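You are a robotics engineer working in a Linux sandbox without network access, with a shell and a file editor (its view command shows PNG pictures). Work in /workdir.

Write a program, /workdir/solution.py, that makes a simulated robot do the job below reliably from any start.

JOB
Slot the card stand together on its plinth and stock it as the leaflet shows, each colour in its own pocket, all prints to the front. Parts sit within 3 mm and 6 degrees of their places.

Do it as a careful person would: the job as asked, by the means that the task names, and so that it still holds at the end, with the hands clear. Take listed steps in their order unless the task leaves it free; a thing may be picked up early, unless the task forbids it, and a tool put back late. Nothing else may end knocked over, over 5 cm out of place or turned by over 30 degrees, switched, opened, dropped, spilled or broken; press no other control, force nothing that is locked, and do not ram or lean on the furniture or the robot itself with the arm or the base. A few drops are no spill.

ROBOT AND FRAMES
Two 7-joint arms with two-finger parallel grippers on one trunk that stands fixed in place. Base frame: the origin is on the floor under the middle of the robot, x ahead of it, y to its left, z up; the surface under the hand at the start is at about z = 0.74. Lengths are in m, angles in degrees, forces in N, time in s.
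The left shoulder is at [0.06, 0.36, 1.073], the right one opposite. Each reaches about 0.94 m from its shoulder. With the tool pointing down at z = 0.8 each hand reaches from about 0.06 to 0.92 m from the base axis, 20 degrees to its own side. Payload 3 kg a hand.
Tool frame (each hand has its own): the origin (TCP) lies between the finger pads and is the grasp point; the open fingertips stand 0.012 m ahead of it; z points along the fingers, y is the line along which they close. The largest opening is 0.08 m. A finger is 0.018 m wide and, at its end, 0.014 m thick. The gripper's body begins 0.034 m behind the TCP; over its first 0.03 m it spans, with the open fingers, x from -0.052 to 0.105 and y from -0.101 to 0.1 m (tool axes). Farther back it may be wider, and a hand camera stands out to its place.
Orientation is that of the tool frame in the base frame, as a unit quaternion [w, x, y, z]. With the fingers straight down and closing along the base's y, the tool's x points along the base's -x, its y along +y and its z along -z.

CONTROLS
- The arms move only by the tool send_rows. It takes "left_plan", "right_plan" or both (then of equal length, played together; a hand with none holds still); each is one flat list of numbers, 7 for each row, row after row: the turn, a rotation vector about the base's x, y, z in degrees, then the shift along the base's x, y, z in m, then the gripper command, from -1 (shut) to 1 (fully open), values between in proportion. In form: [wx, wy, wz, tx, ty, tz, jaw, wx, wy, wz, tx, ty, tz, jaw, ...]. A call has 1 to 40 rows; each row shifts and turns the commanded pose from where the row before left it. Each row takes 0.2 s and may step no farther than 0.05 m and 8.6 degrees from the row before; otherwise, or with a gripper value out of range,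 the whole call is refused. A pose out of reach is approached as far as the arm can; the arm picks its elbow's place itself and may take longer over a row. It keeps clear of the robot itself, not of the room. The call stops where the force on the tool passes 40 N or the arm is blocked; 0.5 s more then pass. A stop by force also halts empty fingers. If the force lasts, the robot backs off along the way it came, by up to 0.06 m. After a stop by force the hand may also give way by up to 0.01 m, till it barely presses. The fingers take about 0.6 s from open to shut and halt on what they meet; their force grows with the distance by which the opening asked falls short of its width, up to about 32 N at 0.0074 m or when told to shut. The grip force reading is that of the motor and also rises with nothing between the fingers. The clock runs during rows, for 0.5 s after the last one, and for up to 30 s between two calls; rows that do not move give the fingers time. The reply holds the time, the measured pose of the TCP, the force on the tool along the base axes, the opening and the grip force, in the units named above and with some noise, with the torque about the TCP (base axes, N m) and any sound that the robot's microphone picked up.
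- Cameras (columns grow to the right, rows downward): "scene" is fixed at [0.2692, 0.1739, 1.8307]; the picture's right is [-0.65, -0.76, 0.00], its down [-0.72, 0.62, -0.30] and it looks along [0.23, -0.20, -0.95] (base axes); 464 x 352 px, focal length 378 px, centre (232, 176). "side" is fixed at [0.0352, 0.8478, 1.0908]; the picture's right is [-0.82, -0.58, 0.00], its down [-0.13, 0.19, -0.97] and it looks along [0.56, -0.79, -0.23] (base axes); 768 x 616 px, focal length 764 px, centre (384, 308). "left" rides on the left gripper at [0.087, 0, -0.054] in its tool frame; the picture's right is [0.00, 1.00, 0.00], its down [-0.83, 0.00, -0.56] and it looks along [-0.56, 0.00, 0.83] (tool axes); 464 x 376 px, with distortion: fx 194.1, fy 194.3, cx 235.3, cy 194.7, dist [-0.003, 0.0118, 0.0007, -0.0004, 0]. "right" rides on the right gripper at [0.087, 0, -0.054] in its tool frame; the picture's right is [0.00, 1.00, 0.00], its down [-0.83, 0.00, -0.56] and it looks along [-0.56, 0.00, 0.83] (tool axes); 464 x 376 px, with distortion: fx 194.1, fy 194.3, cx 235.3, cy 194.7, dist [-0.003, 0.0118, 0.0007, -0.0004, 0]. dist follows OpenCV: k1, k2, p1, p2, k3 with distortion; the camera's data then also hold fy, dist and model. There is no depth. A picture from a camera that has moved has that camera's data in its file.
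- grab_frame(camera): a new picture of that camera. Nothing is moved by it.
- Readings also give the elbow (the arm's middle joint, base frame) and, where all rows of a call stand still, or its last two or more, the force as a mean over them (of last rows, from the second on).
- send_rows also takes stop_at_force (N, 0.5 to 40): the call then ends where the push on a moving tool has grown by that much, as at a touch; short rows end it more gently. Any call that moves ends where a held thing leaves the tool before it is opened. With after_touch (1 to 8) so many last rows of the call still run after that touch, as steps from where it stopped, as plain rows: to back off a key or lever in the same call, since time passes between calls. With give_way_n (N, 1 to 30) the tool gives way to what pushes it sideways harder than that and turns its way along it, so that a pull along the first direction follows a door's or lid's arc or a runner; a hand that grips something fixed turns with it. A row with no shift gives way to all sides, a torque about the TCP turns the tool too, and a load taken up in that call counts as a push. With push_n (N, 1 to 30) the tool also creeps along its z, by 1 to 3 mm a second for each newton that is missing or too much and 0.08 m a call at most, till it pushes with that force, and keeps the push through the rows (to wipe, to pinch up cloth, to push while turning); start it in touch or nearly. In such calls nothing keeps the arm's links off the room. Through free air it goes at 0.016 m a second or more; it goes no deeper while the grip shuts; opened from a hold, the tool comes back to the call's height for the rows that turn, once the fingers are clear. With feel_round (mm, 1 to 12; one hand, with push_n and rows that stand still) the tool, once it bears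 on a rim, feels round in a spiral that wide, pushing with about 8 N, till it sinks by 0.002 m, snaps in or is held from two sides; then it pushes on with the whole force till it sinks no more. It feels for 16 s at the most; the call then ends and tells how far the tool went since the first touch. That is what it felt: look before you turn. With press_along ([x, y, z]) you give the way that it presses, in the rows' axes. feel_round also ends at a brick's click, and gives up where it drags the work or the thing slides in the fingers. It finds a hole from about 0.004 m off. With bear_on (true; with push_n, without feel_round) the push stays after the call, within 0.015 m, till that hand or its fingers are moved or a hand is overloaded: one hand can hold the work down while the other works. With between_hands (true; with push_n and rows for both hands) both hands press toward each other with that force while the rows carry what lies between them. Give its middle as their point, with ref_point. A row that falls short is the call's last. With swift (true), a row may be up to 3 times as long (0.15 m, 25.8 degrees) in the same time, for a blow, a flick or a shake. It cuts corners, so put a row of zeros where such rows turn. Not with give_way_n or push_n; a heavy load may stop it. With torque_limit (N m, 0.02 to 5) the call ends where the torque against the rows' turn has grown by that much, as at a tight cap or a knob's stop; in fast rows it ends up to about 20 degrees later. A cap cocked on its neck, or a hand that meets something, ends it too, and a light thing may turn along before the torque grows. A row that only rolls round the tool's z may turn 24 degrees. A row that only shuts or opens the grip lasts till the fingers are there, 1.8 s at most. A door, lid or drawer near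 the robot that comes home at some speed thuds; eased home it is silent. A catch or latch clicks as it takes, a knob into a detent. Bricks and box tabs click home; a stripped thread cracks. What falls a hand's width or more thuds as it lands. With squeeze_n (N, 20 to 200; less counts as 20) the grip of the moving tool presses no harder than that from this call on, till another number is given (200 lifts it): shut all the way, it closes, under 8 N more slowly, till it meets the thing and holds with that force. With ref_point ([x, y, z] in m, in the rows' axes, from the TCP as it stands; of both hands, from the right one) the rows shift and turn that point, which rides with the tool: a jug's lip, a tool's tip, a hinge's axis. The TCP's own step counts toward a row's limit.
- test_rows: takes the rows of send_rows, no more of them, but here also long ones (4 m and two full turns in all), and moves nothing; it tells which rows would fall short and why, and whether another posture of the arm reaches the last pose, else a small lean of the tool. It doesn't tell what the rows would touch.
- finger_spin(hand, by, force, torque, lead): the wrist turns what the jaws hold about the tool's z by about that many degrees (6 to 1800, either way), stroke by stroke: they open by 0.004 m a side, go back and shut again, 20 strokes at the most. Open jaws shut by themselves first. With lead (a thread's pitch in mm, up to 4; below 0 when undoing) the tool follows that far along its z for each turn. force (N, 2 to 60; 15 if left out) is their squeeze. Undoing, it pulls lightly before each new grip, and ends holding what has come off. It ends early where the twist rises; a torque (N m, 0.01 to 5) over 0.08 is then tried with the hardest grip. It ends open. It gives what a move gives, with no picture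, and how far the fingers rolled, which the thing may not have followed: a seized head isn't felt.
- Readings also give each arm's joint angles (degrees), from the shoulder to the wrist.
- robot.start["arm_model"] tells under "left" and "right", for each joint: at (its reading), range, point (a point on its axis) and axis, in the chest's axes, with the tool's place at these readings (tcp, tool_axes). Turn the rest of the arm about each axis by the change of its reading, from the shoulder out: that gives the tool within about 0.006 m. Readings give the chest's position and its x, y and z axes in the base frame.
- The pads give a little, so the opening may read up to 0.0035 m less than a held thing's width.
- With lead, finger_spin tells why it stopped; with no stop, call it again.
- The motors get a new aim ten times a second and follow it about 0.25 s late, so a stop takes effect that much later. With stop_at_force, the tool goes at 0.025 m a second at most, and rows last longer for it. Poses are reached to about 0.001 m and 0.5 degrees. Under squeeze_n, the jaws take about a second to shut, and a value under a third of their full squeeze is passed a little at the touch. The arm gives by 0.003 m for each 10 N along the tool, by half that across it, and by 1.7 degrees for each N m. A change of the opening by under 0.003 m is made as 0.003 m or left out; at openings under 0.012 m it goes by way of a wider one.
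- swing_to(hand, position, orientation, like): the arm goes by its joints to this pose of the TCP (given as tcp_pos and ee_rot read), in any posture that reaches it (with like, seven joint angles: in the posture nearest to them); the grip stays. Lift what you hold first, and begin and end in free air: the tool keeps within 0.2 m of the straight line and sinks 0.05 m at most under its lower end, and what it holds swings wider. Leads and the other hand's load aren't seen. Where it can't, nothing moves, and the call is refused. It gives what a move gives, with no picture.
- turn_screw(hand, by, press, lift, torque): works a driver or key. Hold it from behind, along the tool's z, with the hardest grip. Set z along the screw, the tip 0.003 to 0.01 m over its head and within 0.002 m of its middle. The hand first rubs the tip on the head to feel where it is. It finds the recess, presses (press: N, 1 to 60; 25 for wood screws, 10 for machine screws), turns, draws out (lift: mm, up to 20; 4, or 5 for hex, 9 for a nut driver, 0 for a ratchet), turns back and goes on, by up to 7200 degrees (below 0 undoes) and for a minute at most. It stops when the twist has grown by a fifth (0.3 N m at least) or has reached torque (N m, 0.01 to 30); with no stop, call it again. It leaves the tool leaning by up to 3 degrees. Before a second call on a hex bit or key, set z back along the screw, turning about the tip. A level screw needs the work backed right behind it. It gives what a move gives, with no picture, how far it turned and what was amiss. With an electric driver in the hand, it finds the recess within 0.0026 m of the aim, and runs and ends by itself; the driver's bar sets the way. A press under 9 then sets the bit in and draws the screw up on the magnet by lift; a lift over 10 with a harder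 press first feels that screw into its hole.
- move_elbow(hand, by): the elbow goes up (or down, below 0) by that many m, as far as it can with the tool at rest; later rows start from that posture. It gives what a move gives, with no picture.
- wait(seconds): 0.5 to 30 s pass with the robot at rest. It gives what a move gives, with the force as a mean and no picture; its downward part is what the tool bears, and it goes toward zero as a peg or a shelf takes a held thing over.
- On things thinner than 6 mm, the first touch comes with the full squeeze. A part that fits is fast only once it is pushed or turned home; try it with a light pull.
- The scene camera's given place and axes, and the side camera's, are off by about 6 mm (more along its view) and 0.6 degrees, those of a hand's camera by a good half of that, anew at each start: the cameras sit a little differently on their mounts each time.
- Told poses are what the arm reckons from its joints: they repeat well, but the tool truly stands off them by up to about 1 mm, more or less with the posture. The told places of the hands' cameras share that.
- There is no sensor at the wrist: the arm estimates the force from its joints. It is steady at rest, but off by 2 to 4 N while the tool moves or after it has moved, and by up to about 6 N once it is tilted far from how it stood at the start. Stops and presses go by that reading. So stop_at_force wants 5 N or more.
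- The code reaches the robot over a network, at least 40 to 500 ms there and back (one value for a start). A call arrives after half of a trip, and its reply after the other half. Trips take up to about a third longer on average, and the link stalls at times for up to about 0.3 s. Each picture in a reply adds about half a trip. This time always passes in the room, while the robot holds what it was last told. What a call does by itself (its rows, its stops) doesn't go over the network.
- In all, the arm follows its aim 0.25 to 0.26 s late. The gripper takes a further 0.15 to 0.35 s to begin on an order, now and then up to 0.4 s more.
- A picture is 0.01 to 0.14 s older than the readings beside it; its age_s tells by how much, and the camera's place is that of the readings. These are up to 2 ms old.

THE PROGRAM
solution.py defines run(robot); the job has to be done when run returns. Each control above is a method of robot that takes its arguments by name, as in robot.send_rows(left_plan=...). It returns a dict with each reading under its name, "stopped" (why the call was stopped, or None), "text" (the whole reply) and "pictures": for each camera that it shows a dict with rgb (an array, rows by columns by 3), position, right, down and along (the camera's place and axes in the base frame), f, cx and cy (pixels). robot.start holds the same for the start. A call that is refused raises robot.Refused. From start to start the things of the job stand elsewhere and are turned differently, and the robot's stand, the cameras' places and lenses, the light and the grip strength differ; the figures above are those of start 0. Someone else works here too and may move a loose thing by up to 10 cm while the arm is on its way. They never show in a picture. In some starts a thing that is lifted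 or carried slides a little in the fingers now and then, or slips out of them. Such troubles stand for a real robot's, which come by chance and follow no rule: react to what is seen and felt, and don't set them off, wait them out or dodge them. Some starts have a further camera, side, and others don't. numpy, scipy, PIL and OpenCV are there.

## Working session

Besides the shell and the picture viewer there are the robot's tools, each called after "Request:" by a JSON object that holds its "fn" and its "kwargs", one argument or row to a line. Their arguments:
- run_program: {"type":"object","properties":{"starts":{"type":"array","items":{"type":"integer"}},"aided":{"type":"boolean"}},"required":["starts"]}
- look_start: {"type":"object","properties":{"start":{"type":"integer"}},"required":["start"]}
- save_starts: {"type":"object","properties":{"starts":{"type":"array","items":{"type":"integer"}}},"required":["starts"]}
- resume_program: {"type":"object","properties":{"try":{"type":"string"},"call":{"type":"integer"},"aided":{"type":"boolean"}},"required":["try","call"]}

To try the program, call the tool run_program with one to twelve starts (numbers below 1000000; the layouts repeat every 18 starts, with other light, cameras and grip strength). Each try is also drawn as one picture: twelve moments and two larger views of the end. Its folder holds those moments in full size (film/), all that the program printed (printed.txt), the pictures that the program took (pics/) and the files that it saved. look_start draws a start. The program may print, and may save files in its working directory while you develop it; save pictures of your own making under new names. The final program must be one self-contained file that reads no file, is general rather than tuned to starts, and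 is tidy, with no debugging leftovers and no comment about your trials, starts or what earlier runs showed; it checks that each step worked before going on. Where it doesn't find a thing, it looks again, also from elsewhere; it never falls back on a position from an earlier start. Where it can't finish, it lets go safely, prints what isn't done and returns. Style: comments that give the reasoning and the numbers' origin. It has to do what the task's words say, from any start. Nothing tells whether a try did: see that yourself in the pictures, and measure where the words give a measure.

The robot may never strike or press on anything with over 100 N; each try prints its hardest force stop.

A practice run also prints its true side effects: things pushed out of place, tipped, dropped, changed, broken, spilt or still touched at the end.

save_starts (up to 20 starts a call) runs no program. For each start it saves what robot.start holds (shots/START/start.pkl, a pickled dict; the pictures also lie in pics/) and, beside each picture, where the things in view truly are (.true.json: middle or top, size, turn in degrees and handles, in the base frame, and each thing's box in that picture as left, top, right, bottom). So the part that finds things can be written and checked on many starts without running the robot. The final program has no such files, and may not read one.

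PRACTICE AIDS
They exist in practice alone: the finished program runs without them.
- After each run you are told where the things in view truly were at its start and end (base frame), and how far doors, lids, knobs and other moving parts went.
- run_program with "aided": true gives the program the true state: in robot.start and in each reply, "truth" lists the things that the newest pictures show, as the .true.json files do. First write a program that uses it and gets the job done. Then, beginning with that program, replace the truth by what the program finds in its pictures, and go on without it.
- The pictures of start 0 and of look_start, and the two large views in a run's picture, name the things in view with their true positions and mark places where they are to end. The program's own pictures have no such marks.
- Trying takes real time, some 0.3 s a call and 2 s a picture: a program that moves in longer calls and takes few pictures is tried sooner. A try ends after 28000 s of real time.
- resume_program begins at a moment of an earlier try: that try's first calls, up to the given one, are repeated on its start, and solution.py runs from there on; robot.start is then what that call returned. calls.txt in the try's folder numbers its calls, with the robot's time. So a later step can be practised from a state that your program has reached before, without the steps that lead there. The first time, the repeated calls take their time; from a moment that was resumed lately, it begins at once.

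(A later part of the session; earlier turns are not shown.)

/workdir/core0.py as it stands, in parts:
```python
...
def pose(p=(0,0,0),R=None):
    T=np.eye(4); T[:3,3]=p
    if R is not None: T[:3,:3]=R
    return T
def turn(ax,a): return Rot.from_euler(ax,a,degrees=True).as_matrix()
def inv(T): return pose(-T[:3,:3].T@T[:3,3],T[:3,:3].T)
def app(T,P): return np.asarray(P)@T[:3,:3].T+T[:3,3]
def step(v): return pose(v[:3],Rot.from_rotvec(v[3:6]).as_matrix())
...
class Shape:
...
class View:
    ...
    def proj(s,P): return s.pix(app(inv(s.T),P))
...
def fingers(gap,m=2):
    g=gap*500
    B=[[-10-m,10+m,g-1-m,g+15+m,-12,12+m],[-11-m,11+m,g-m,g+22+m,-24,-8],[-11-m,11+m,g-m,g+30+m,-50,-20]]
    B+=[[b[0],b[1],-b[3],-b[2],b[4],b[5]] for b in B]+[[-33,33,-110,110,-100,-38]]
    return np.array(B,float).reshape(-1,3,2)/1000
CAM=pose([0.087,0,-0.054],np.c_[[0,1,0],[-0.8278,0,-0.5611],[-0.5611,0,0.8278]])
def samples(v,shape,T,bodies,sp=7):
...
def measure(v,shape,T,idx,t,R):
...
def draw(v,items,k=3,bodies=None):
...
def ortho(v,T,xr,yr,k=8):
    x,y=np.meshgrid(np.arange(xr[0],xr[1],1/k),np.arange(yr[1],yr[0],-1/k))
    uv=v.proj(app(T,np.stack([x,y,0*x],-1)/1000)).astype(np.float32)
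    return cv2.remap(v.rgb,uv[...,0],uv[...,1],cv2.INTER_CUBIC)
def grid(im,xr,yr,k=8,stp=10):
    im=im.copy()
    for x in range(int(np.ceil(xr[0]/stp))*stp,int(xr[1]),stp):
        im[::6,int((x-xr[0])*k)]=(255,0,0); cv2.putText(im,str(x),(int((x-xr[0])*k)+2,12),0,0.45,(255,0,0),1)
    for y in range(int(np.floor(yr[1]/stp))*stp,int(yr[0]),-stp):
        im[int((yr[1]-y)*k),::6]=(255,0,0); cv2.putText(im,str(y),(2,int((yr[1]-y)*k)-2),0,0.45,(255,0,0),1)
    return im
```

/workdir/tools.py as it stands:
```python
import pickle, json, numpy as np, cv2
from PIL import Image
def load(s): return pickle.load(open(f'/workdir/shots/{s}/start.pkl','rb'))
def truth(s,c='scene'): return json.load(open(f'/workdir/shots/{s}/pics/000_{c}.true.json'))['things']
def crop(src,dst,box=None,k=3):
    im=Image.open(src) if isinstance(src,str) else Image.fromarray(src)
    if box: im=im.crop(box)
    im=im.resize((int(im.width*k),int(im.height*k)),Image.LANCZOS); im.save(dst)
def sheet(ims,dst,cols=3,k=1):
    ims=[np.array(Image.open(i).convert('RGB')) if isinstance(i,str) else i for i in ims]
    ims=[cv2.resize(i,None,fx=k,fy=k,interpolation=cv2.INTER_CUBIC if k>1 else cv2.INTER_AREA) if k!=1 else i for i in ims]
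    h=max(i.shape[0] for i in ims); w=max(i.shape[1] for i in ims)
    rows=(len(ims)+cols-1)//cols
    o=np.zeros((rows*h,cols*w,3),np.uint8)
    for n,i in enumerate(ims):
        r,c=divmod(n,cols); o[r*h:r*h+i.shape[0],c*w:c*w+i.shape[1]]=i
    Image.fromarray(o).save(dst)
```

View /workdir/v/a.png

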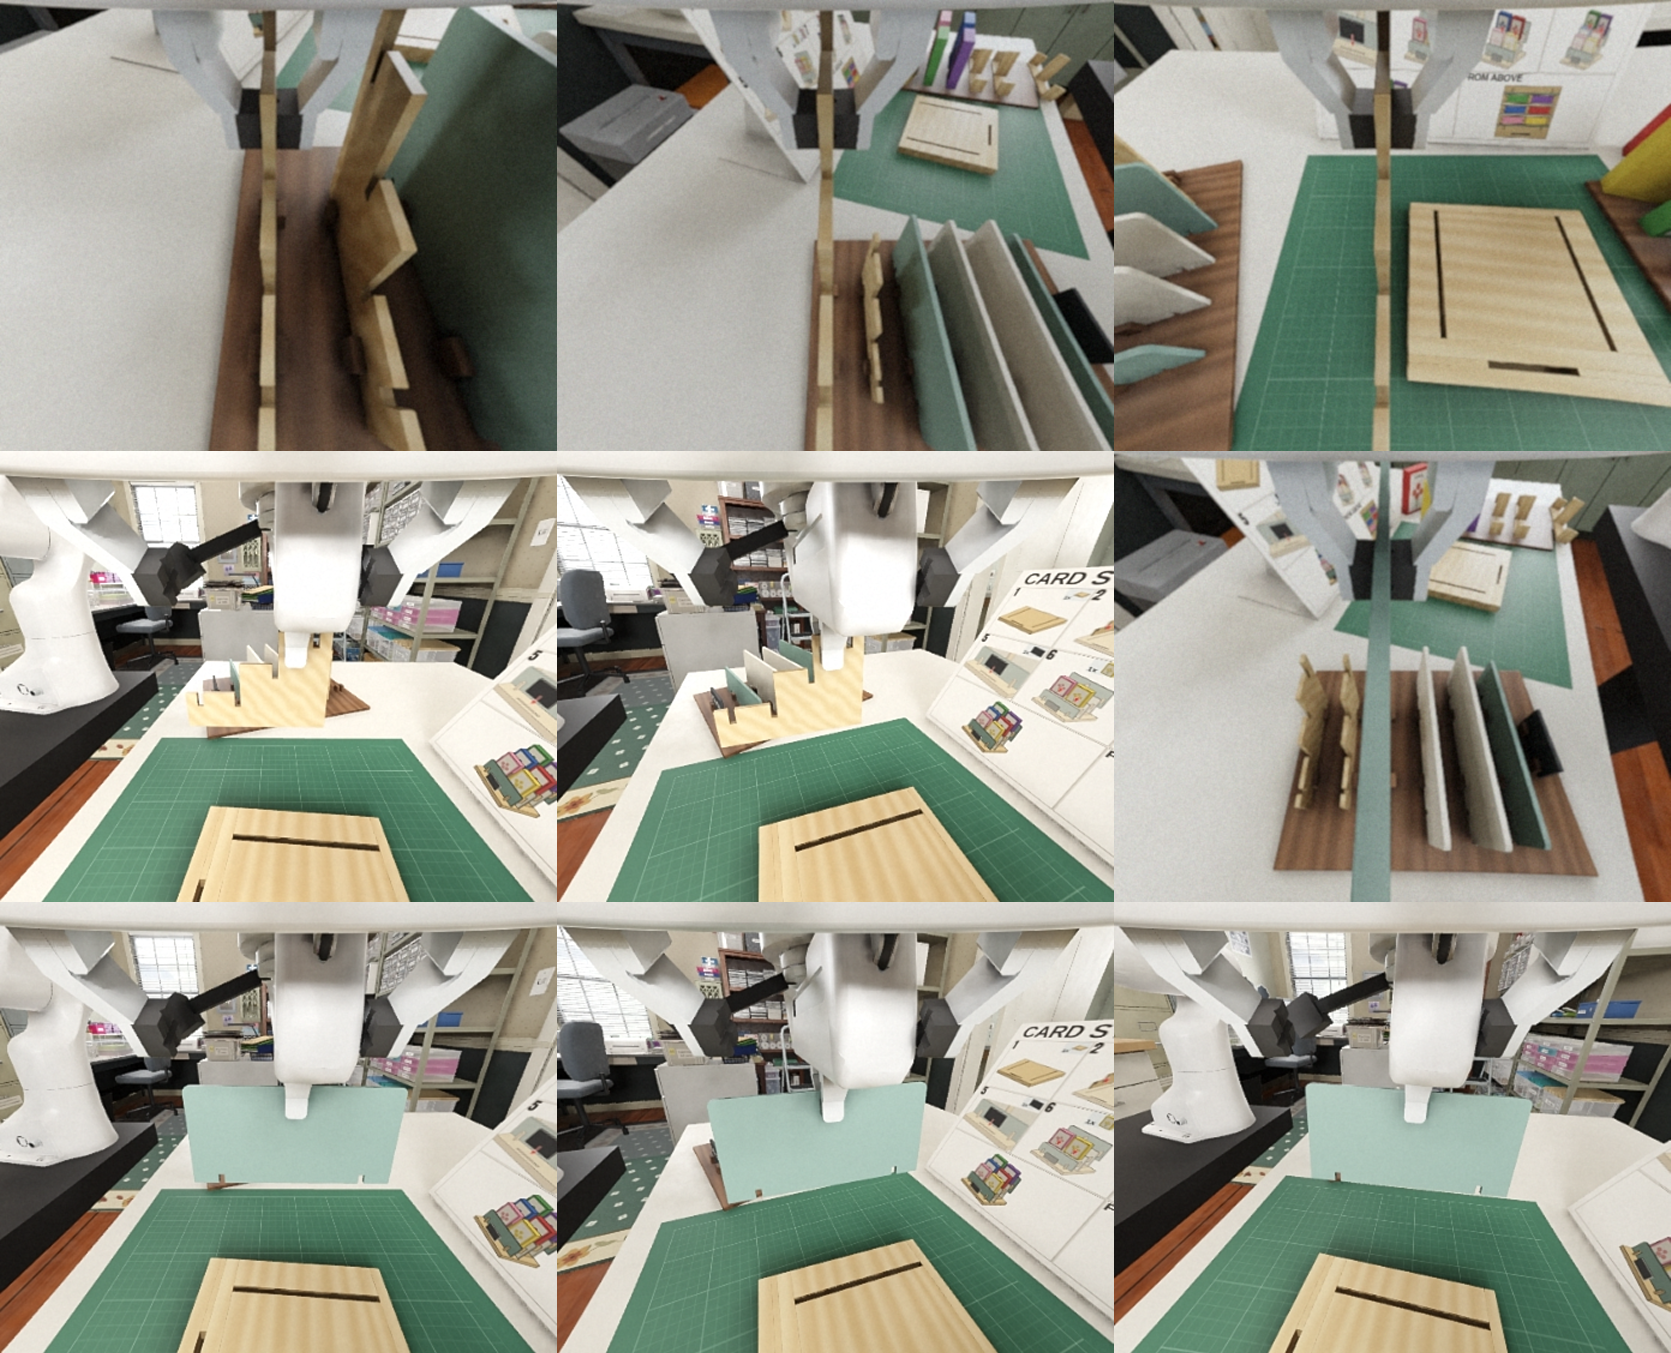

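```bash
cd /workdir; cat > meas.py <<'E'
from core0 import *
from tools import *
from scipy.optimize import least_squares
def views(f):
    L=pickle.load(open(f,'rb')); V=[]
    for r in L:
        n,p=list(r['pictures'].items())[0]; v=View(n,p); v.state=r.get('state'); V.append(v)
    return V
def fit(V,model,x0,sig,Rs=(8,6,4,3,2,2,1.5),extra=[]):
    """model(x)-> (list of (shape,T, viewset), list of camera T)"""
    x=np.array(x0,float); sig=np.array(sig,float)
    for R in Rs:
        items,cams=model(x); M=[]
        for v,c in zip(V,cams): v.T=c
        for i,v in enumerate(V):
            for k,(s,T,vs) in enumerate(items):
                if vs is not None and i not in vs: continue
                idx,t=samples(v,s,T,[(a.boxes,b) for a,b,q in items if q is None or i in q]+extra,4)
                if len(idx): M.append((i,k,idx,t,*measure(v,s,T,idx,t,R)))
        def res(x):
            items,cams=model(x); o=[]
            for i,k,idx,t,uv,n,w in M:
                s,T,_=items[k]; E=s.edges; V[i].T=cams[i]
                o.append(((V[i].proj(app(T,E[idx,0]+(E[idx,1]-E[idx,0])*t[:,None]))-uv)*n).sum(1))
            return o
        W=np.concatenate([m[-1] for m in M])
        for it in range(3):
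            r=np.concatenate(res(x)); J=np.array([(np.concatenate(res(x+np.eye(len(x))[j]*sig[j]*1e-2))-r)*100 for j in range(len(x))]).T
            w=W/(1+(r/(R*.25))**2)/0.3**2
            H=J.T@(J*w[:,None])+np.eye(len(x)); x=x-sig*np.linalg.solve(H,J.T@(w*r)+(x-x0)/sig)
    o=res(x); 
    print('med res',[round(float(np.median(abs(a[m[-1]>.5]))),2) for a,m in zip(o,M)])
    return x,sig*np.sqrt(np.diag(np.linalg.inv(H)))
def plinth(a=70,w=5.6,y0=-55,y1=82,sx=35.5,sy=-73,sw=5.6):
    return Shape([[-100,100,-89,89,-16,0]],[[-a-w/2,-a+w/2,y0,y1,-12,0],[a-w/2,a+w/2,y0,y1,-12,0],[-sx,sx,sy-sw/2,sy+sw/2,-12,0]])
E
cat > m1.py <<'E'
from meas import *
np.set_printoptions(precision=2,suppress=True,linewidth=170)
A=views('log1.pkl'); V=A[:16]
T0=pose([0.516,-0.044,0.756],turn('z',-94))
box=Shape([[-100,100,-89,89,-16,0]])
def model(x):
    return [(box,T0@step([x[0],x[1],0,0,0,x[2]]),None)],[v.told@step(x[3:9] if v.name=='right' else x[9:15]) for v in V]
x,s=fit(V,model,np.zeros(15),[.002,.002,.02]+([.004]*3+[.008]*3)*2)
print(x*1000,s*1000)
pickle.dump(x,open('cal0.pkl','wb'))
T=model(x)[0][0][1]
ims=[grid(ortho(V[i],T,(-105,105),(-95,95),4.5),(-105,105),(-95,95),4.5) for i in (1,4)]
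sheet(ims,'v/a.png',2)
E
python3 m1.py
```

```text
med res [0.12, 0.15, 0.15, 0.05, 0.22, 0.22, 0.07, 0.13, 0.15, 0.07, 0.1, 0.11, 0.23, 0.48, 0.91, 0.52]
[-0.12 -0.32  4.5  -2.83  3.33 -1.23  2.93  1.26 -3.33 -3.51  0.55  3.69 -3.28  5.05 -4.27] [0.02 0.02 0.45 0.06 0.05 0.02 0.21 0.26 0.42 0.17 0.1  0.03 0.4  0.62 0.52]
```

View /workdir/v/a.png

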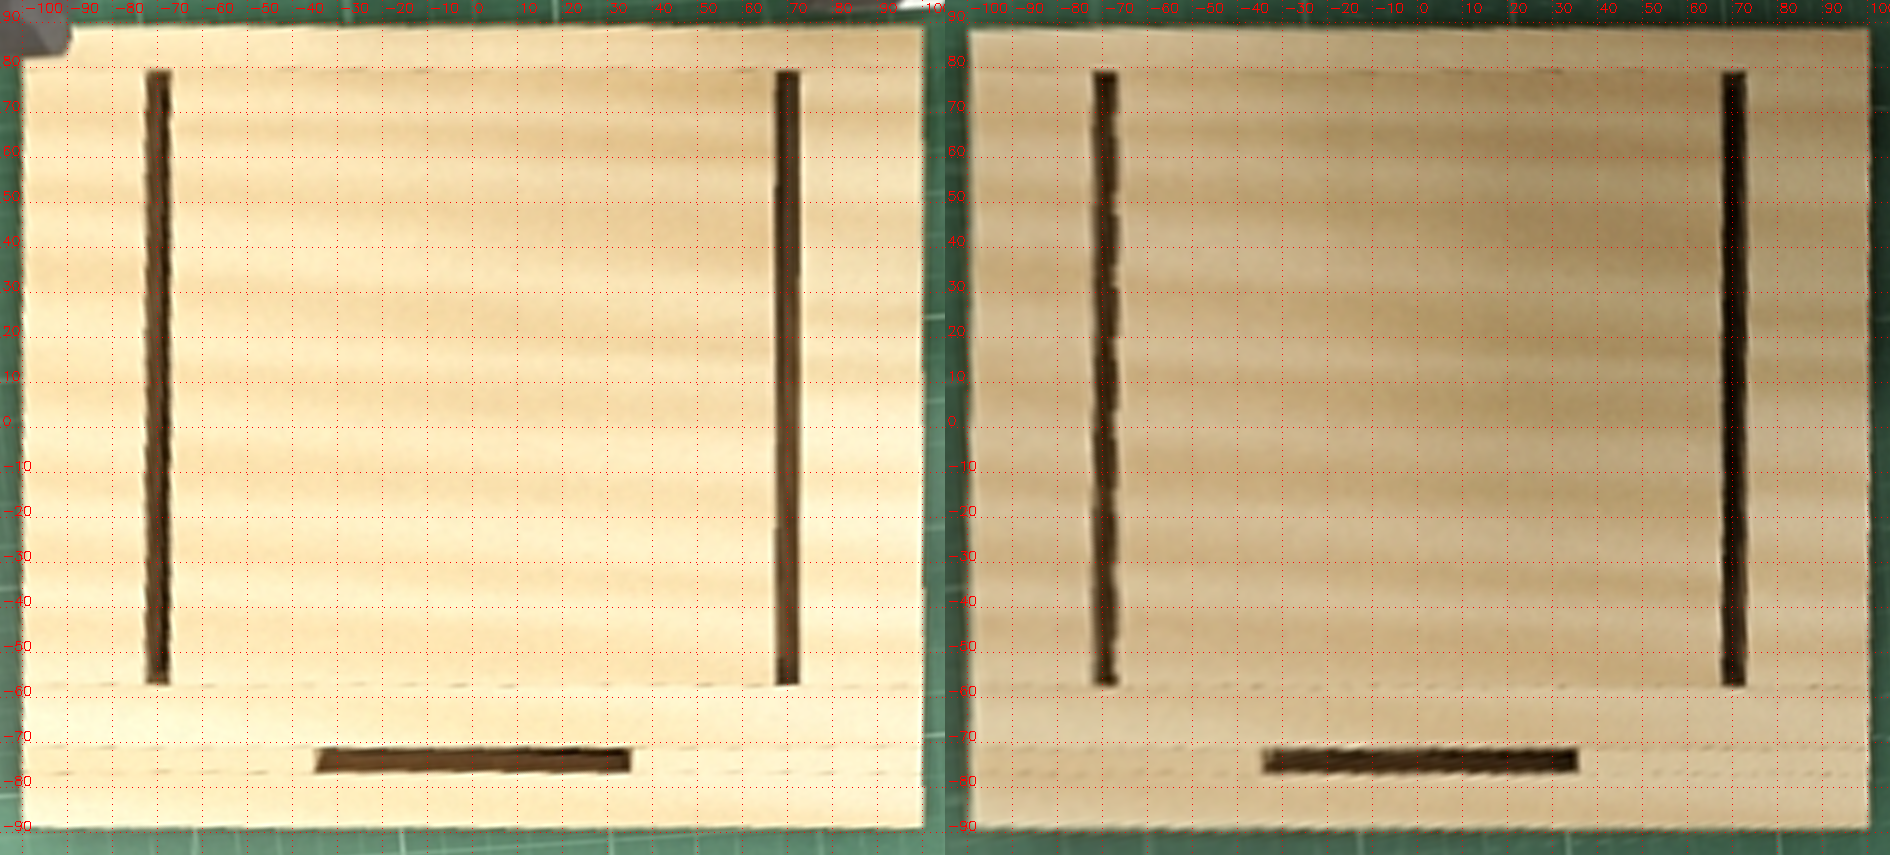

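```bash
cd /workdir; cat > m1.py <<'E'
from meas import *
from functools import lru_cache
np.set_printoptions(precision=2,suppress=True,linewidth=170)
A=views('log1.pkl')
T0=pose([0.516,-0.044,0.756],turn('z',-94)); c=pickle.load(open('cal0.pkl','rb'))
T0=T0@step([c[0],c[1],0,0,0,c[2]])
@lru_cache(200)
def pl(*a): return plinth(*a)
d0=np.array([70,5.5,-57.3,79.3,35.3,-74,5.5])
V=A[:10]
def model(x):
    return [(pl(*(d0+x[:7])),T0,None)],[v.told@step(c[3:9])@step(x[7+6*i:13+6*i]) for i,v in enumerate(V)]
x,s=fit(V,model,np.zeros(7+6*len(V)),[1]*7+([.001]*3+[.003]*3)*len(V),Rs=(2,1.5,1.5))
print(d0+x[:7],s[:7])
print(x[7:].reshape(-1,6)*1000)
V=A[:16]; P=pl(*(d0+x[:7]))
def model(x):
    return [(P,T0@step([x[0],x[1],x[15],0,0,x[2]]),None)],[v.told@step(x[3:9] if v.name=='right' else x[9:15]) for v in V]
x,s=fit(V,model,np.r_[0,0,0,c[3:],0],[.002,.002,.02]+([.004]*3+[.008]*3)*2+[.001],Rs=(3,2,2))
print(x*1000)
pickle.dump(x,open('cal1.pkl','wb')); c=x
T1=model(x)[0][0][1]
for i,v in enumerate(V):
    def m(x): return [(P,T1@step(x),None)],[v.told@step(c[3:9] if v.name=='right' else c[9:15])]
    x,s=fit([v],m,np.zeros(6),[.002]*3+[.006]*3,Rs=(2,1.5)); print(i,v.name,x*1000,s*1000)
E
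python3 m1.py | grep -v "med res \[0.[01].\?\]"
```

```text
med res [0.09, 0.12, 0.11, 0.07, 0.09, 0.1, 0.06, 0.07, 0.1, 0.13]
[ 69.93   5.38 -57.33  79.27  35.32 -73.95   5.52] [0.01 0.02 0.06 0.1  0.04 0.02 0.02]
[[ 0.13 -0.04  0.07 -0.05  0.26  0.01]
 [-0.06 -0.2   0.01 -0.01  0.27 -0.54]
 [ 0.21  0.27 -0.35  0.84 -0.82 -0.54]
 [ 0.2  -0.05  0.11 -0.4  -0.34 -0.78]
 [-0.2   0.51  0.03  0.36  0.22 -0.4 ]
 [-0.    0.29 -0.05  0.78 -1.34 -1.05]
 [-0.3  -0.21 -0.01 -0.76  0.45  0.86]
 [-0.1  -0.02  0.21  0.59  0.94  0.49]
 [-0.07  0.06 -0.09 -0.27  0.49  0.33]
 [-0.05 -0.29  0.01 -0.95  0.48  0.09]]
med res [0.14, 0.2, 0.13, 0.08, 0.25, 0.2, 0.09, 0.27, 0.16, 0.13, 0.19, 0.27, 0.29, 0.46, 0.93, 0.55]
[ 0.01  0.1  -1.09 -2.85  3.44 -1.38  2.58  1.16 -2.32 -3.38  1.03  3.41 -2.49  4.09 -3.08  0.22]
0 right [ 0.17 -0.03  0.08  0.32  0.29  0.05] [0.05 0.02 0.04 0.74 1.11 0.3 ]
1 right [-0.05  0.26 -0.    0.19 -0.18 -0.51] [0.04 0.05 0.04 0.98 0.95 0.36]
2 right [-0.    0.16 -0.3   1.18  1.97  0.69] [0.05 0.03 0.05 0.71 1.19 0.44]
3 right [ 0.02  0.02  0.09 -1.    0.45 -0.47] [0.03 0.04 0.06 1.28 1.07 0.37]
4 right [ 0.28 -0.25 -0.14 -0.09  0.89 -0.37] [0.04 0.06 0.06 1.42 1.1  0.38]
5 right [-0.02 -0.46 -0.11 -2.8   1.1   0.52] [0.03 0.07 0.07 1.59 0.75 0.48]
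6 right [-0.04  0.12  0.03 -1.12 -0.1   0.76] [0.05 0.05 0.09 1.56 1.54 0.46]
7 right [ 0.3  -0.17  0.18 -0.9  -1.4   0.35] [0.05 0.06 0.07 1.78 1.6  0.47]
8 right [ 0.05 -0.05 -0.13  0.12 -0.32  0.26] [0.04 0.02 0.03 0.47 0.78 0.32]
9 right [-0.    0.08  0.06 -0.56 -0.33 -0.01] [0.02 0.02 0.03 0.43 0.45 0.25]
10 left [ 0.06 -0.04 -0.1   2.6   0.47  0.02] [0.05 0.02 0.04 0.72 1.07 0.3 ]
11 left [-0.07  0.12  0.23  0.99 -0.25  0.07] [0.04 0.05 0.04 0.96 0.92 0.36]
med res [0.2]
12 left [-0.21  0.21 -0.05  2.72  1.52  0.57] [0.06 0.03 0.05 0.69 1.22 0.45]
13 left [-0.38 -0.77  0.27  2.03 -3.13  0.31] [0.04 0.04 0.06 1.24 1.15 0.38]
14 left [-1.21 -1.08  0.72 -1.22 -4.09 -0.24] [0.04 0.07 0.07 1.76 1.36 0.45]
15 left [-0.36  0.7   0.52  0.71  4.82  0.36] [0.05 0.05 0.09 1.71 1.51 0.46]
```

```bash
cd /workdir; cat >> meas.py <<'E'
def tool(st,h):
    q=st[h+'_ee_rot']; return pose(st[h+'_tcp_pos'],Rot.from_quat([q[1],q[2],q[3],q[0]]).as_matrix())
def calib(A):
    c=pickle.load(open('cal1.pkl','rb'))
    for v in A:
        if v.name in('left','right'): v.T=v.told@step(c[3:9] if v.name=='right' else c[9:15])
        v.T0=v.T.copy()
    return A
E
cat > m2.py <<'E'
from meas import *
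A=calib(views('log1.pkl'))
ims=[]
for i,g,j in [(21,18,0),(30,27,1)]:
    G=tool(A[g].state,'left'); c=[[0.6375,0.398,0.748],[0.552,0.37,0.748]][j]
    O=pose(c,turn('z',-72)); T=tool(A[i].state,'left')@inv(G)@O@pose([0,-0.0025,0],turn('x',90))
    xr=[(-75,75),(-105,105)][j]; yr=(-8,115)
    ims.append(grid(ortho(A[i],T,xr,yr,5),xr,yr,5))
Image.fromarray(np.hstack(ims)).save('v/a.png')
E
python3 m2.py
```

```text
(no output)
```

View /workdir/v/a.png

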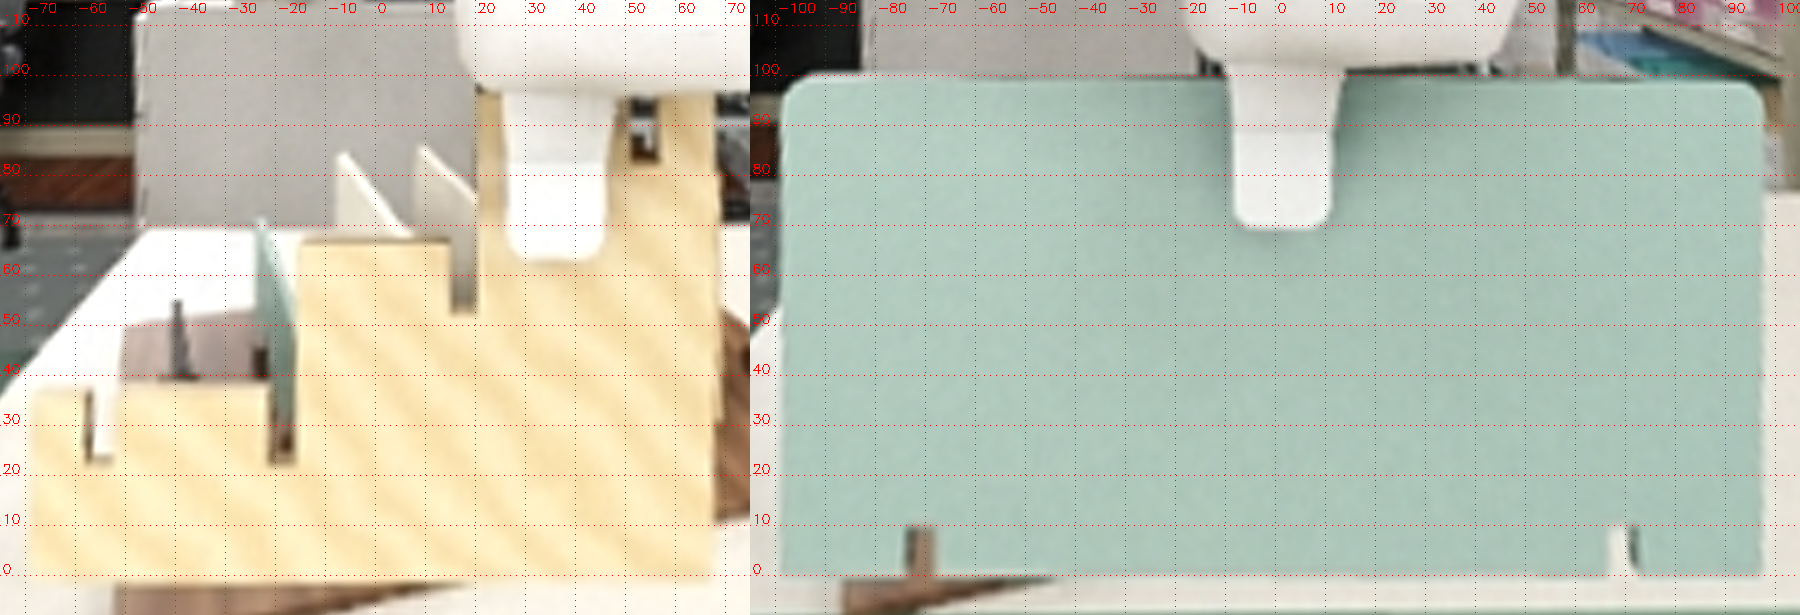

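```bash
cd /workdir; cat > m2.py <<'E'
from meas import *
from functools import lru_cache
np.set_printoptions(precision=2,suppress=True,linewidth=170)
A=calib(views('log1.pkl')); B=calib(views('log0.pkl'))
@lru_cache(300)
def cheek(L,n0,n1,n2,n3,w,f0,f1,f2,f3,h0,h1,h2,h3,h4):
    return Shape([[-L,n0,-2.5,2.5,0,h0],[n0,n1,-2.5,2.5,0,h1],[n1,n2,-2.5,2.5,0,h2],[n2,n3,-2.5,2.5,0,h3],[n3,L,-2.5,2.5,0,h4]],[[n-w/2,n+w/2,-2.5,2.5,f,120] for n,f in zip((n0,n1,n2,n3),(f0,f1,f2,f3))])
d0=np.array([68,-54,-18,18,54,5.5,24,24.5,54,84,38,38.5,68,98,109.]); nd=len(d0)
G=tool(A[18].state,'left'); O=pose([0.6375,0.398,0.748],turn('z',-72)); O2=pose([0.5947,0.384,0.748],turn('z',-72))
V=[A[21],A[22],A[23],A[24],B[15],B[16],B[17],B[18],A[16],B[13]]
hand=lambda v:(fingers(.005),tool(v.state,'left'))
def model(x):
    s=cheek(*(d0+x[:nd])); it=[]
    for i in range(4): it.append((s,tool(V[i].state,'left')@inv(G)@O@step(x[nd+6*i:nd+6*i+6]),[i]))
    for i in range(4,9):
        it.append((s,O@step(x[nd+6*i:nd+6*i+6]),[i])); it.append((s,O2@step(x[nd+6*i:nd+6*i+6]),[i]))
    return it,[v.T0 for v in V]
tall=(np.array([[[-98,98],[-2.5,2.5],[0,99]]])/1000,pose([0.552,0.370,0.748],turn('z',-72)))
x,s=fit(V,model,np.zeros(nd+54),[.2]+[1]*(nd-1)+([.0015]*3+[.008]*3)*3+[.004]*3+[.01]*3+([.0015]*3+[.005]*3)*4+[.0015]*3+[.005]*3,Rs=(3,3,2,1.5,1.5),extra=[tall,hand(V[0])])
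print(d0+x[:nd]);print(s[:nd])
@lru_cache(300)
def board(L,H,a,w,d): return Shape([[-L,L,-2.5,2.5,0,H]],[[-a-w/2,-a+w/2,-2.5,2.5,0,d],[a-w/2,a+w/2,-2.5,2.5,0,d]])
for H,g,vs,c in [(99,27,(30,31,32),[0.552,0.37,.748]),(88,36,(39,40,41),[.509,.356,.748]),(58,45,(48,49,50),[.423,.329,.748])]:
    d0=np.array([98,H,70,5.5,10.]); nd=5; V=[A[i] for i in vs]; G=tool(A[g].state,'left'); O=pose(c,turn('z',-72))
    def model(x):
        s=board(*(d0+x[:nd]))
        return [(s,tool(V[i].state,'left')@inv(G)@O@step(x[nd+6*i:nd+6*i+6]),[i]) for i in range(3)],[v.T0 for v in V]
    x,s=fit(V,model,np.zeros(nd+18),[.1,1,1,1,1]+([.0015]*3+[.008]*3)*3,Rs=(3,3,2,1.5,1.5),extra=[hand(V[0])])
    print(d0+x[:nd],s[:nd],x[nd:]*1000)
@lru_cache(300)
def shelf(L,W,tf,te,td,he,H): return Shape([[-L,L,-W,W,0,tf],[-L,-L+te,-W,W,0,he],[L-te,L,-W,W,0,he],[-td/2,td/2,-W,W,0,H]])
d0=np.array([90.5,15,4,5,5,25,60.]); nd=7; V=[B[9],B[10],B[11]]
def model(x):
    s=shelf(*(d0+x[:nd]))
    return [(s,pose([xx,-.31,.748],turn('z',-90))@step(x[nd+6*i:nd+6*i+6]),None) for i,xx in enumerate((.404,.463))],[v.T0 for v in V]
x,s=fit(V,model,np.zeros(nd+12),[.5,.5,1,1,1,4,.5]+([.0015]*2+[.0003]+[.003]*3)*2,Rs=(5,4,3,3,2,1.5,1.5))
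print(d0+x[:nd],s[:nd],x[nd:]*1000)
it=[(a,b) for a,b,_ in model(x)[0]]
sheet([draw(V[1],it,3)[300:800,400:1100],draw(V[0],it,3)[300:800,300:1000]],'v/a.png',2)
E
python3 m2.py
```

```text
med res [0.18, 0.14, 0.13, 0.2, 0.19, 0.23, 0.25, 0.19, 0.16, 0.19, 0.3, 0.43, 0.23, 0.2]
[ 68.07 -54.12 -18.03  17.92  54.06   5.58  23.36  23.36  53.32  83.23  37.46  37.39  67.36  97.23 109.18]
[0.04 0.06 0.05 0.05 0.06 0.04 0.   0.15 0.16 0.16 0.11 0.09 0.1  0.11 0.12]
med res [0.15, 0.23, 0.09]
[98.02 99.34 70.42  5.9  10.08] [0.1  0.16 0.13 0.21 0.23] [-0.77 -0.29 -0.27  3.62  4.    3.43 -0.57 -1.9  -0.13 -3.    3.99 20.73 -2.8  -1.01 -0.81 -1.47  2.05 -9.72]
med res [0.26, 0.16, 0.11]
[98.05 87.95 70.13  5.68 10.07] [0.1  0.16 0.14 0.22 0.18] [-0.45 -0.61  0.19 -4.15  1.81 14.02 -0.49 -0.81  0.14  0.38  1.09 10.47 -1.53 -1.61  1.27 -2.55 -4.03  7.82]
med res [0.17, 0.15, 0.1]
[97.98 57.73 70.14  5.74  9.91] [0.1  0.11 0.11 0.16 0.18] [ 0.06  0.37  0.22  1.89  5.28  9.6  -0.18  0.57  0.27 -2.61  4.24  6.11 -0.04  2.12 -0.42 -6.48  2.14 -0.58]
med res [0.24, 0.23, 0.17, 0.16, 0.14, 0.13]
[90.56 14.59  1.28  5.05  5.01 26.48 56.88] [0.03 0.02 0.1  0.03 0.05 0.12 0.13] [ 0.04 -0.65  3.37 -3.15  1.84  0.32  0.04 -0.52  3.21 -2.33  0.79  0.62]
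```

View /workdir/v/a.png

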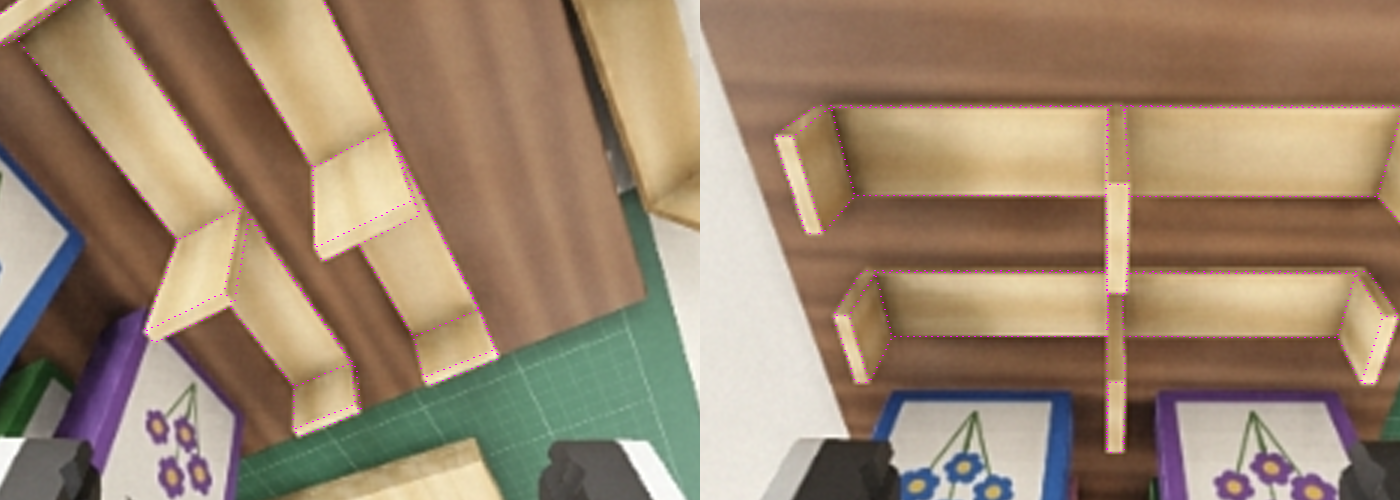

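```bash
cd /workdir
cat > dev.py <<'E'
from core0 import *
def quat(q): return Rot.from_quat([q[1],q[2],q[3],q[0]]).as_matrix()
DOWN=np.diag([-1.,1,-1])
np.set_printoptions(precision=2,suppress=True,linewidth=170)
class D:
    def __init__(s,robot):
        s.rb=robot; s.r=robot.start; s.j={'left':1.,'right':1.}; s.cmd={h:s.meas(h) for h in s.j}; s.log=[]
    def meas(s,h): return pose(s.r[h+'_tcp_pos'],quat(s.r[h+'_ee_rot']))
    def rows(s,h,rw,tag='',**k):
        rw=np.array(rw,float).reshape(-1,6)
        s.r=r=s.rb.send_rows(**{h+'_plan':[float(x) for x in np.c_[rw,np.full(len(rw),s.j[h])].ravel()]},**k)
        for a in rw: s.cmd[h]=pose(s.cmd[h][:3,3]+a[3:],Rot.from_rotvec(a[:3],degrees=True).as_matrix()@s.cmd[h][:3,:3])
        if r['stopped']: s.cmd[h]=s.meas(h)
        s.say(h,tag); return r
    def err(s,h,T=None):
        T=s.meas(h) if T is None else T; C=s.cmd[h]
        return np.r_[(T[:3,3]-C[:3,3])*1000,Rot.from_matrix(T[:3,:3]@C[:3,:3].T).as_rotvec(degrees=True)]
    def say(s,h,tag):
        r=s.r; print(tag,r['time_s'],r[h+'_tcp_pos'],'err',s.err(h),'F',r[h+'_ft_force'],r['stopped'] or '')
    def go(s,h,p,R,v=0.04,hold=0,tag='go',**k):
        C=s.cmd[h]; d=np.array(p)-C[:3,3]; w=Rot.from_matrix(R@C[:3,:3].T).as_rotvec(degrees=True)
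        n=int(max(np.linalg.norm(d)/v,np.linalg.norm(w)/8))+1
        return s.rows(h,[*(w/n),*(d/n)]*n+[0]*6*hold,tag,**k)
    def jaw(s,h,gap,**k):
        s.j[h]=max(-1,gap/0.04-1); return s.rows(h,[0]*6,'jaw',**k)
    def shot(s,c):
        r=s.rb.grab_frame(camera=c); r['state']={k:v for k,v in s.r.items() if k not in('truth','pictures')}; r.pop('truth',None); s.log.append(r); return View(c,r['pictures'][c])
E
cat > solution.py <<'E'
import sys; sys.path.insert(0,'/workdir')
from dev import *
import pickle
def run(robot):
    d=D(robot); h='left'
    d.go('right',[0.5,-0.4,1.05],DOWN)
    d.go(h,[0.5,0.0,0.95],DOWN); d.go(h,[0.5,0.0,0.85],DOWN)
    for i in range(4): d.rows(h,[0]*6,'hold')
    d.r=robot.wait(seconds=3); d.say(h,'wait'); print(d.r['text'][:400])
    for i in range(8): d.rows(h,[0,0,0,0,.0002,0],'y+.2')
    for i in range(8): d.rows(h,[0,0,0,0,-.0002,0],'y-.2')
    for i in range(5): d.rows(h,[0,0,0,.0003,0,0],'x+.3')
    for i in range(5): d.rows(h,[0,0,.1,0,0,0],'rz+.1')
    for i in range(6): d.rows(h,[0,0,0,0,0,-.001]*3,'z-3')
    for i in range(3): d.rows(h,[0,0,0,0,0,.0025]*4,'z+10')
    d.jaw(h,0)
    d.go(h,[0.5,-0.03,0.78],DOWN)
    d.go(h,[0.5,-0.03,0.76],DOWN,v=0.002,stop_at_force=5,tag='touch plinth')
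    d.rows(h,[0]*6*3,'rest')
    for i in range(4): d.rows(h,[0,0,0,0,0,-.0005]+[0]*12,'z-.5')
    d.go(h,[0.5,-0.03,0.80],DOWN)
    d.go(h,[0.4,-0.04,0.80],DOWN); d.go(h,[0.4,-0.04,0.76],DOWN)
    d.go(h,[0.425,-0.04,0.76],DOWN,v=0.002,stop_at_force=12,tag='push plinth')
    d.rows(h,[0]*6*3,'rest')
    d.go(h,[0.39,-0.04,0.76],DOWN); d.go(h,[0.39,-0.04,0.95],DOWN); d.go(h,[0.55,0.14,0.95],DOWN)
    d.go(h,[0.55,0.14,0.78],DOWN); d.go(h,[0.55,0.14,0.74],DOWN,v=0.002,stop_at_force=5,tag='touch mat')
    for t in (30,45,55,65,-20,-30,-45):
        R=turn('y',-t)@DOWN if t>0 else turn('y',-t)@DOWN
        p=np.array([0.6,0.14,0])
        d.go(h,p+[0,0,0.86],R)
        d.go(h,p+[0,0,0.80],R,v=.005,stop_at_force=8)
        d.go(h,p+[0,0,0.74],R,v=0.003,stop_at_force=6,tag=f'tilt {t}'); print(d.r[h+'_moment'],d.r[h+'_joint angles'],'cam z',app(d.meas(h),CAM[:3,3]))
        d.go(h,p+[0,0,0.86],R)
    d.shot('side')
E
```

```text
(no output)
```

Request:
{"fn": "run_program", "kwargs": {
  "starts": [0]
}}

```text
start 0: the program ran to its end; ended at 133 s after 90 calls; force stops 0; side effects: none; picture: runs/005_start0/film.png
truly, at the start (base frame, m): card stand plinth middle [0.516, -0.044, 0.748], turned -94.0 degrees; price sign middle [0.38, 0.315, 0.77], turned -72.0 degrees; low cross board middle [0.423, 0.329, 0.777], turned -72.0 degrees; cross board middle [0.466, 0.342, 0.792], turned -72.0 degrees; cross board middle [0.509, 0.356, 0.792], turned -72.0 degrees; tall cross board middle [0.552, 0.37, 0.797], turned -72.0 degrees; stepped cheek middle [0.595, 0.384, 0.802], turned -72.0 degrees; stepped cheek middle [0.637, 0.398, 0.802], turned -72.0 degrees; pocket shelf middle [0.3, -0.325, 0.773], turned -87.0 degrees; pocket shelf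 middle [0.404, -0.31, 0.778], turned -90.0 degrees; pocket shelf middle [0.463, -0.31, 0.778], turned -90.0 degrees; note card pack middle [0.578, -0.366, 0.798], turned -90.0 degrees; note card pack middle [0.632, -0.24, 0.798], turned 72.0 degrees; note card pack middle [0.522, -0.366, 0.798], turned -90.0 degrees; note card pack middle [0.7, -0.311, 0.79], turned -121.0 degrees; note card pack middle [0.578, -0.254, 0.798], turned -90.0 degrees
truly, at the end (base frame, m): card stand plinth middle [0.524, -0.043, 0.748], turned -94.0 degrees; price sign middle [0.38, 0.315, 0.77], turned -72.0 degrees; low cross board middle [0.423, 0.329, 0.777], turned -72.0 degrees; cross board middle [0.466, 0.342, 0.792], turned -72.0 degrees; cross board middle [0.509, 0.356, 0.792], turned -72.0 degrees; tall cross board middle [0.552, 0.37, 0.797], turned -72.0 degrees; stepped cheek middle [0.595, 0.384, 0.802], turned -72.0 degrees; stepped cheek middle [0.637, 0.398, 0.802], turned -72.0 degrees; pocket shelf middle [0.3, -0.325, 0.773], turned -87.0 degrees; pocket shelf middle [0.404, -0.31, 0.778], turned -90.0 degrees; pocket shelf middle [0.463, -0.31, 0.778], turned -90.0 degrees; note card pack middle [0.578, -0.366, 0.798], turned -90.0 degrees; note card pack middle [0.632, -0.24, 0.798], turned 72.0 degrees; note card pack middle [0.522, -0.366, 0.798], turned -90.0 degrees; note card pack middle [0.7, -0.311, 0.79], turned -121.0 degrees; note card pack middle [0.578, -0.254, 0.798], turned -90.0 degrees
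9, 0.1401, 0.8605] err [-0.1   0.1   0.5   0.1   3.3   0.05] F [1.3, 3.0, -1.1] 
go 93.1 [0.6, 0.1405, 0.8565] err [ 0.    0.5  56.5   0.1   3.3   0.05] F [1.3, 2.2, -1.7] 
tilt 55 94.2 [0.5999, 0.1403, 0.8504] err [ -0.1    0.3  110.4    0.25   3.3    0.52] F [0.7, 3.5, -1.4] 
[-0.21, 0.06, -0.24] [80.5, 51.0, -52.9, 140.0, 2.6, -32.7, 51.6] cam z [0.5  0.14 0.82]
go 95.6 [0.599, 0.1398, 0.9701] err [ -1.    -0.2  110.1    0.15   3.56   0.46] F [0.1, 1.6, -1.9] 
go 96.6 [0.5998, 0.1407, 0.9708] err [ -0.2    0.7  110.8    0.33   3.41   0.76] F [-0.5, 2.2, -1.9] 
go 98.2 [0.5981, 0.141, 0.9519] err [ -1.9    1.   151.9    0.3    3.41   0.6 ] F [-0.1, 2.9, -0.8] 
tilt 65 99.6 [0.597, 0.1421, 0.9445] err [ -3.     2.1  204.5    0.69   3.82   1.26] F [0.1, 3.1, -0.4] 
[-0.12, 0.02, -0.18] [97.8, 55.9, -73.8, 145.6, -6.8, -32.8, 65.8] cam z [0.51 0.14 0.89]
go 101.0 [0.5968, 0.1426, 1.0642] err [ -3.2    2.6  204.2    0.69   4.07   1.26] F [-0.2, 1.8, -2.0] 
go 103.8 [0.5967, 0.1417, 1.0643] err [ -3.3    1.7  204.3    1.27   3.65  -0.69] F [-1.4, -0.3, -0.9] 
go 106.8 [0.5966, 0.1419, 1.0044] err [ -3.4    1.9  204.4    1.27   3.65  -0.69] F [-0.2, -0.7, 0.0] 
tilt -20 111.3 [0.597, 0.1422, 0.9434] err [ -3.     2.2  203.4    1.27   3.65  -0.69] F [0.4, -0.7, 1.0] 
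[0.02, -0.01, -0.09] [152.5, -43.1, -121.0, 97.2, -25.5, 82.6, 38.9] cam z [0.54 0.14 1.03]
go 112.7 [0.5968, 0.1423, 1.065] err [ -3.2    2.3  205.     1.18   3.54  -0.56] F [1.4, -1.7, -1.3] 
go 113.7 [0.5965, 0.1419, 1.0644] err [ -3.5    1.9  204.4    1.46   3.35  -0.75] F [-1.2, -1.7, -0.6] 
go 116.7 [0.5963, 0.1415, 1.0044] err [ -3.7    1.5  204.4    1.57   3.5   -0.78] F [0.2, -1.2, -0.3] 
tilt -30 121.3 [0.5968, 0.1418, 0.9443] err [ -3.2    1.8  204.3    1.46   3.35  -0.75] F [0.1, -2.2, 0.6] 
[0.17, -0.09, -0.08] [155.3, -51.7, -119.4, 86.7, -25.9, 95.9, 40.2] cam z [0.55 0.14 1.04]
go 122.7 [0.5967, 0.1422, 1.0651] err [ -3.3    2.2  205.1    1.1    3.46  -0.77] F [-0.7, -2.4, -0.5] 
go 123.6 [0.5965, 0.1418, 1.0654] err [ -3.5    1.8  205.4    1.2    3.31  -0.99] F [-1.8, -3.2, 0.6] 
go 126.6 [0.5966, 0.142, 1.0041] err [ -3.4    2.   204.1    1.31   3.52  -1.04] F [-0.5, -2.9, -0.5] 
tilt -45 131.2 [0.5964, 0.1423, 0.9445] err [ -3.6    2.3  204.5    1.31   3.52  -1.04] F [-0.6, -2.1, -0.1] 
[0.17, 0.02, -0.22] [159.9, -67.7, -112.8, 68.1, -29.0, 116.8, 44.6] cam z [0.58 0.14 1.05]
go 132.6 [0.5963, 0.1423, 1.0646] err [ -3.7    2.3  204.6    0.9    3.52  -1.12] F [-0.8, -1.8, -0.2]
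```

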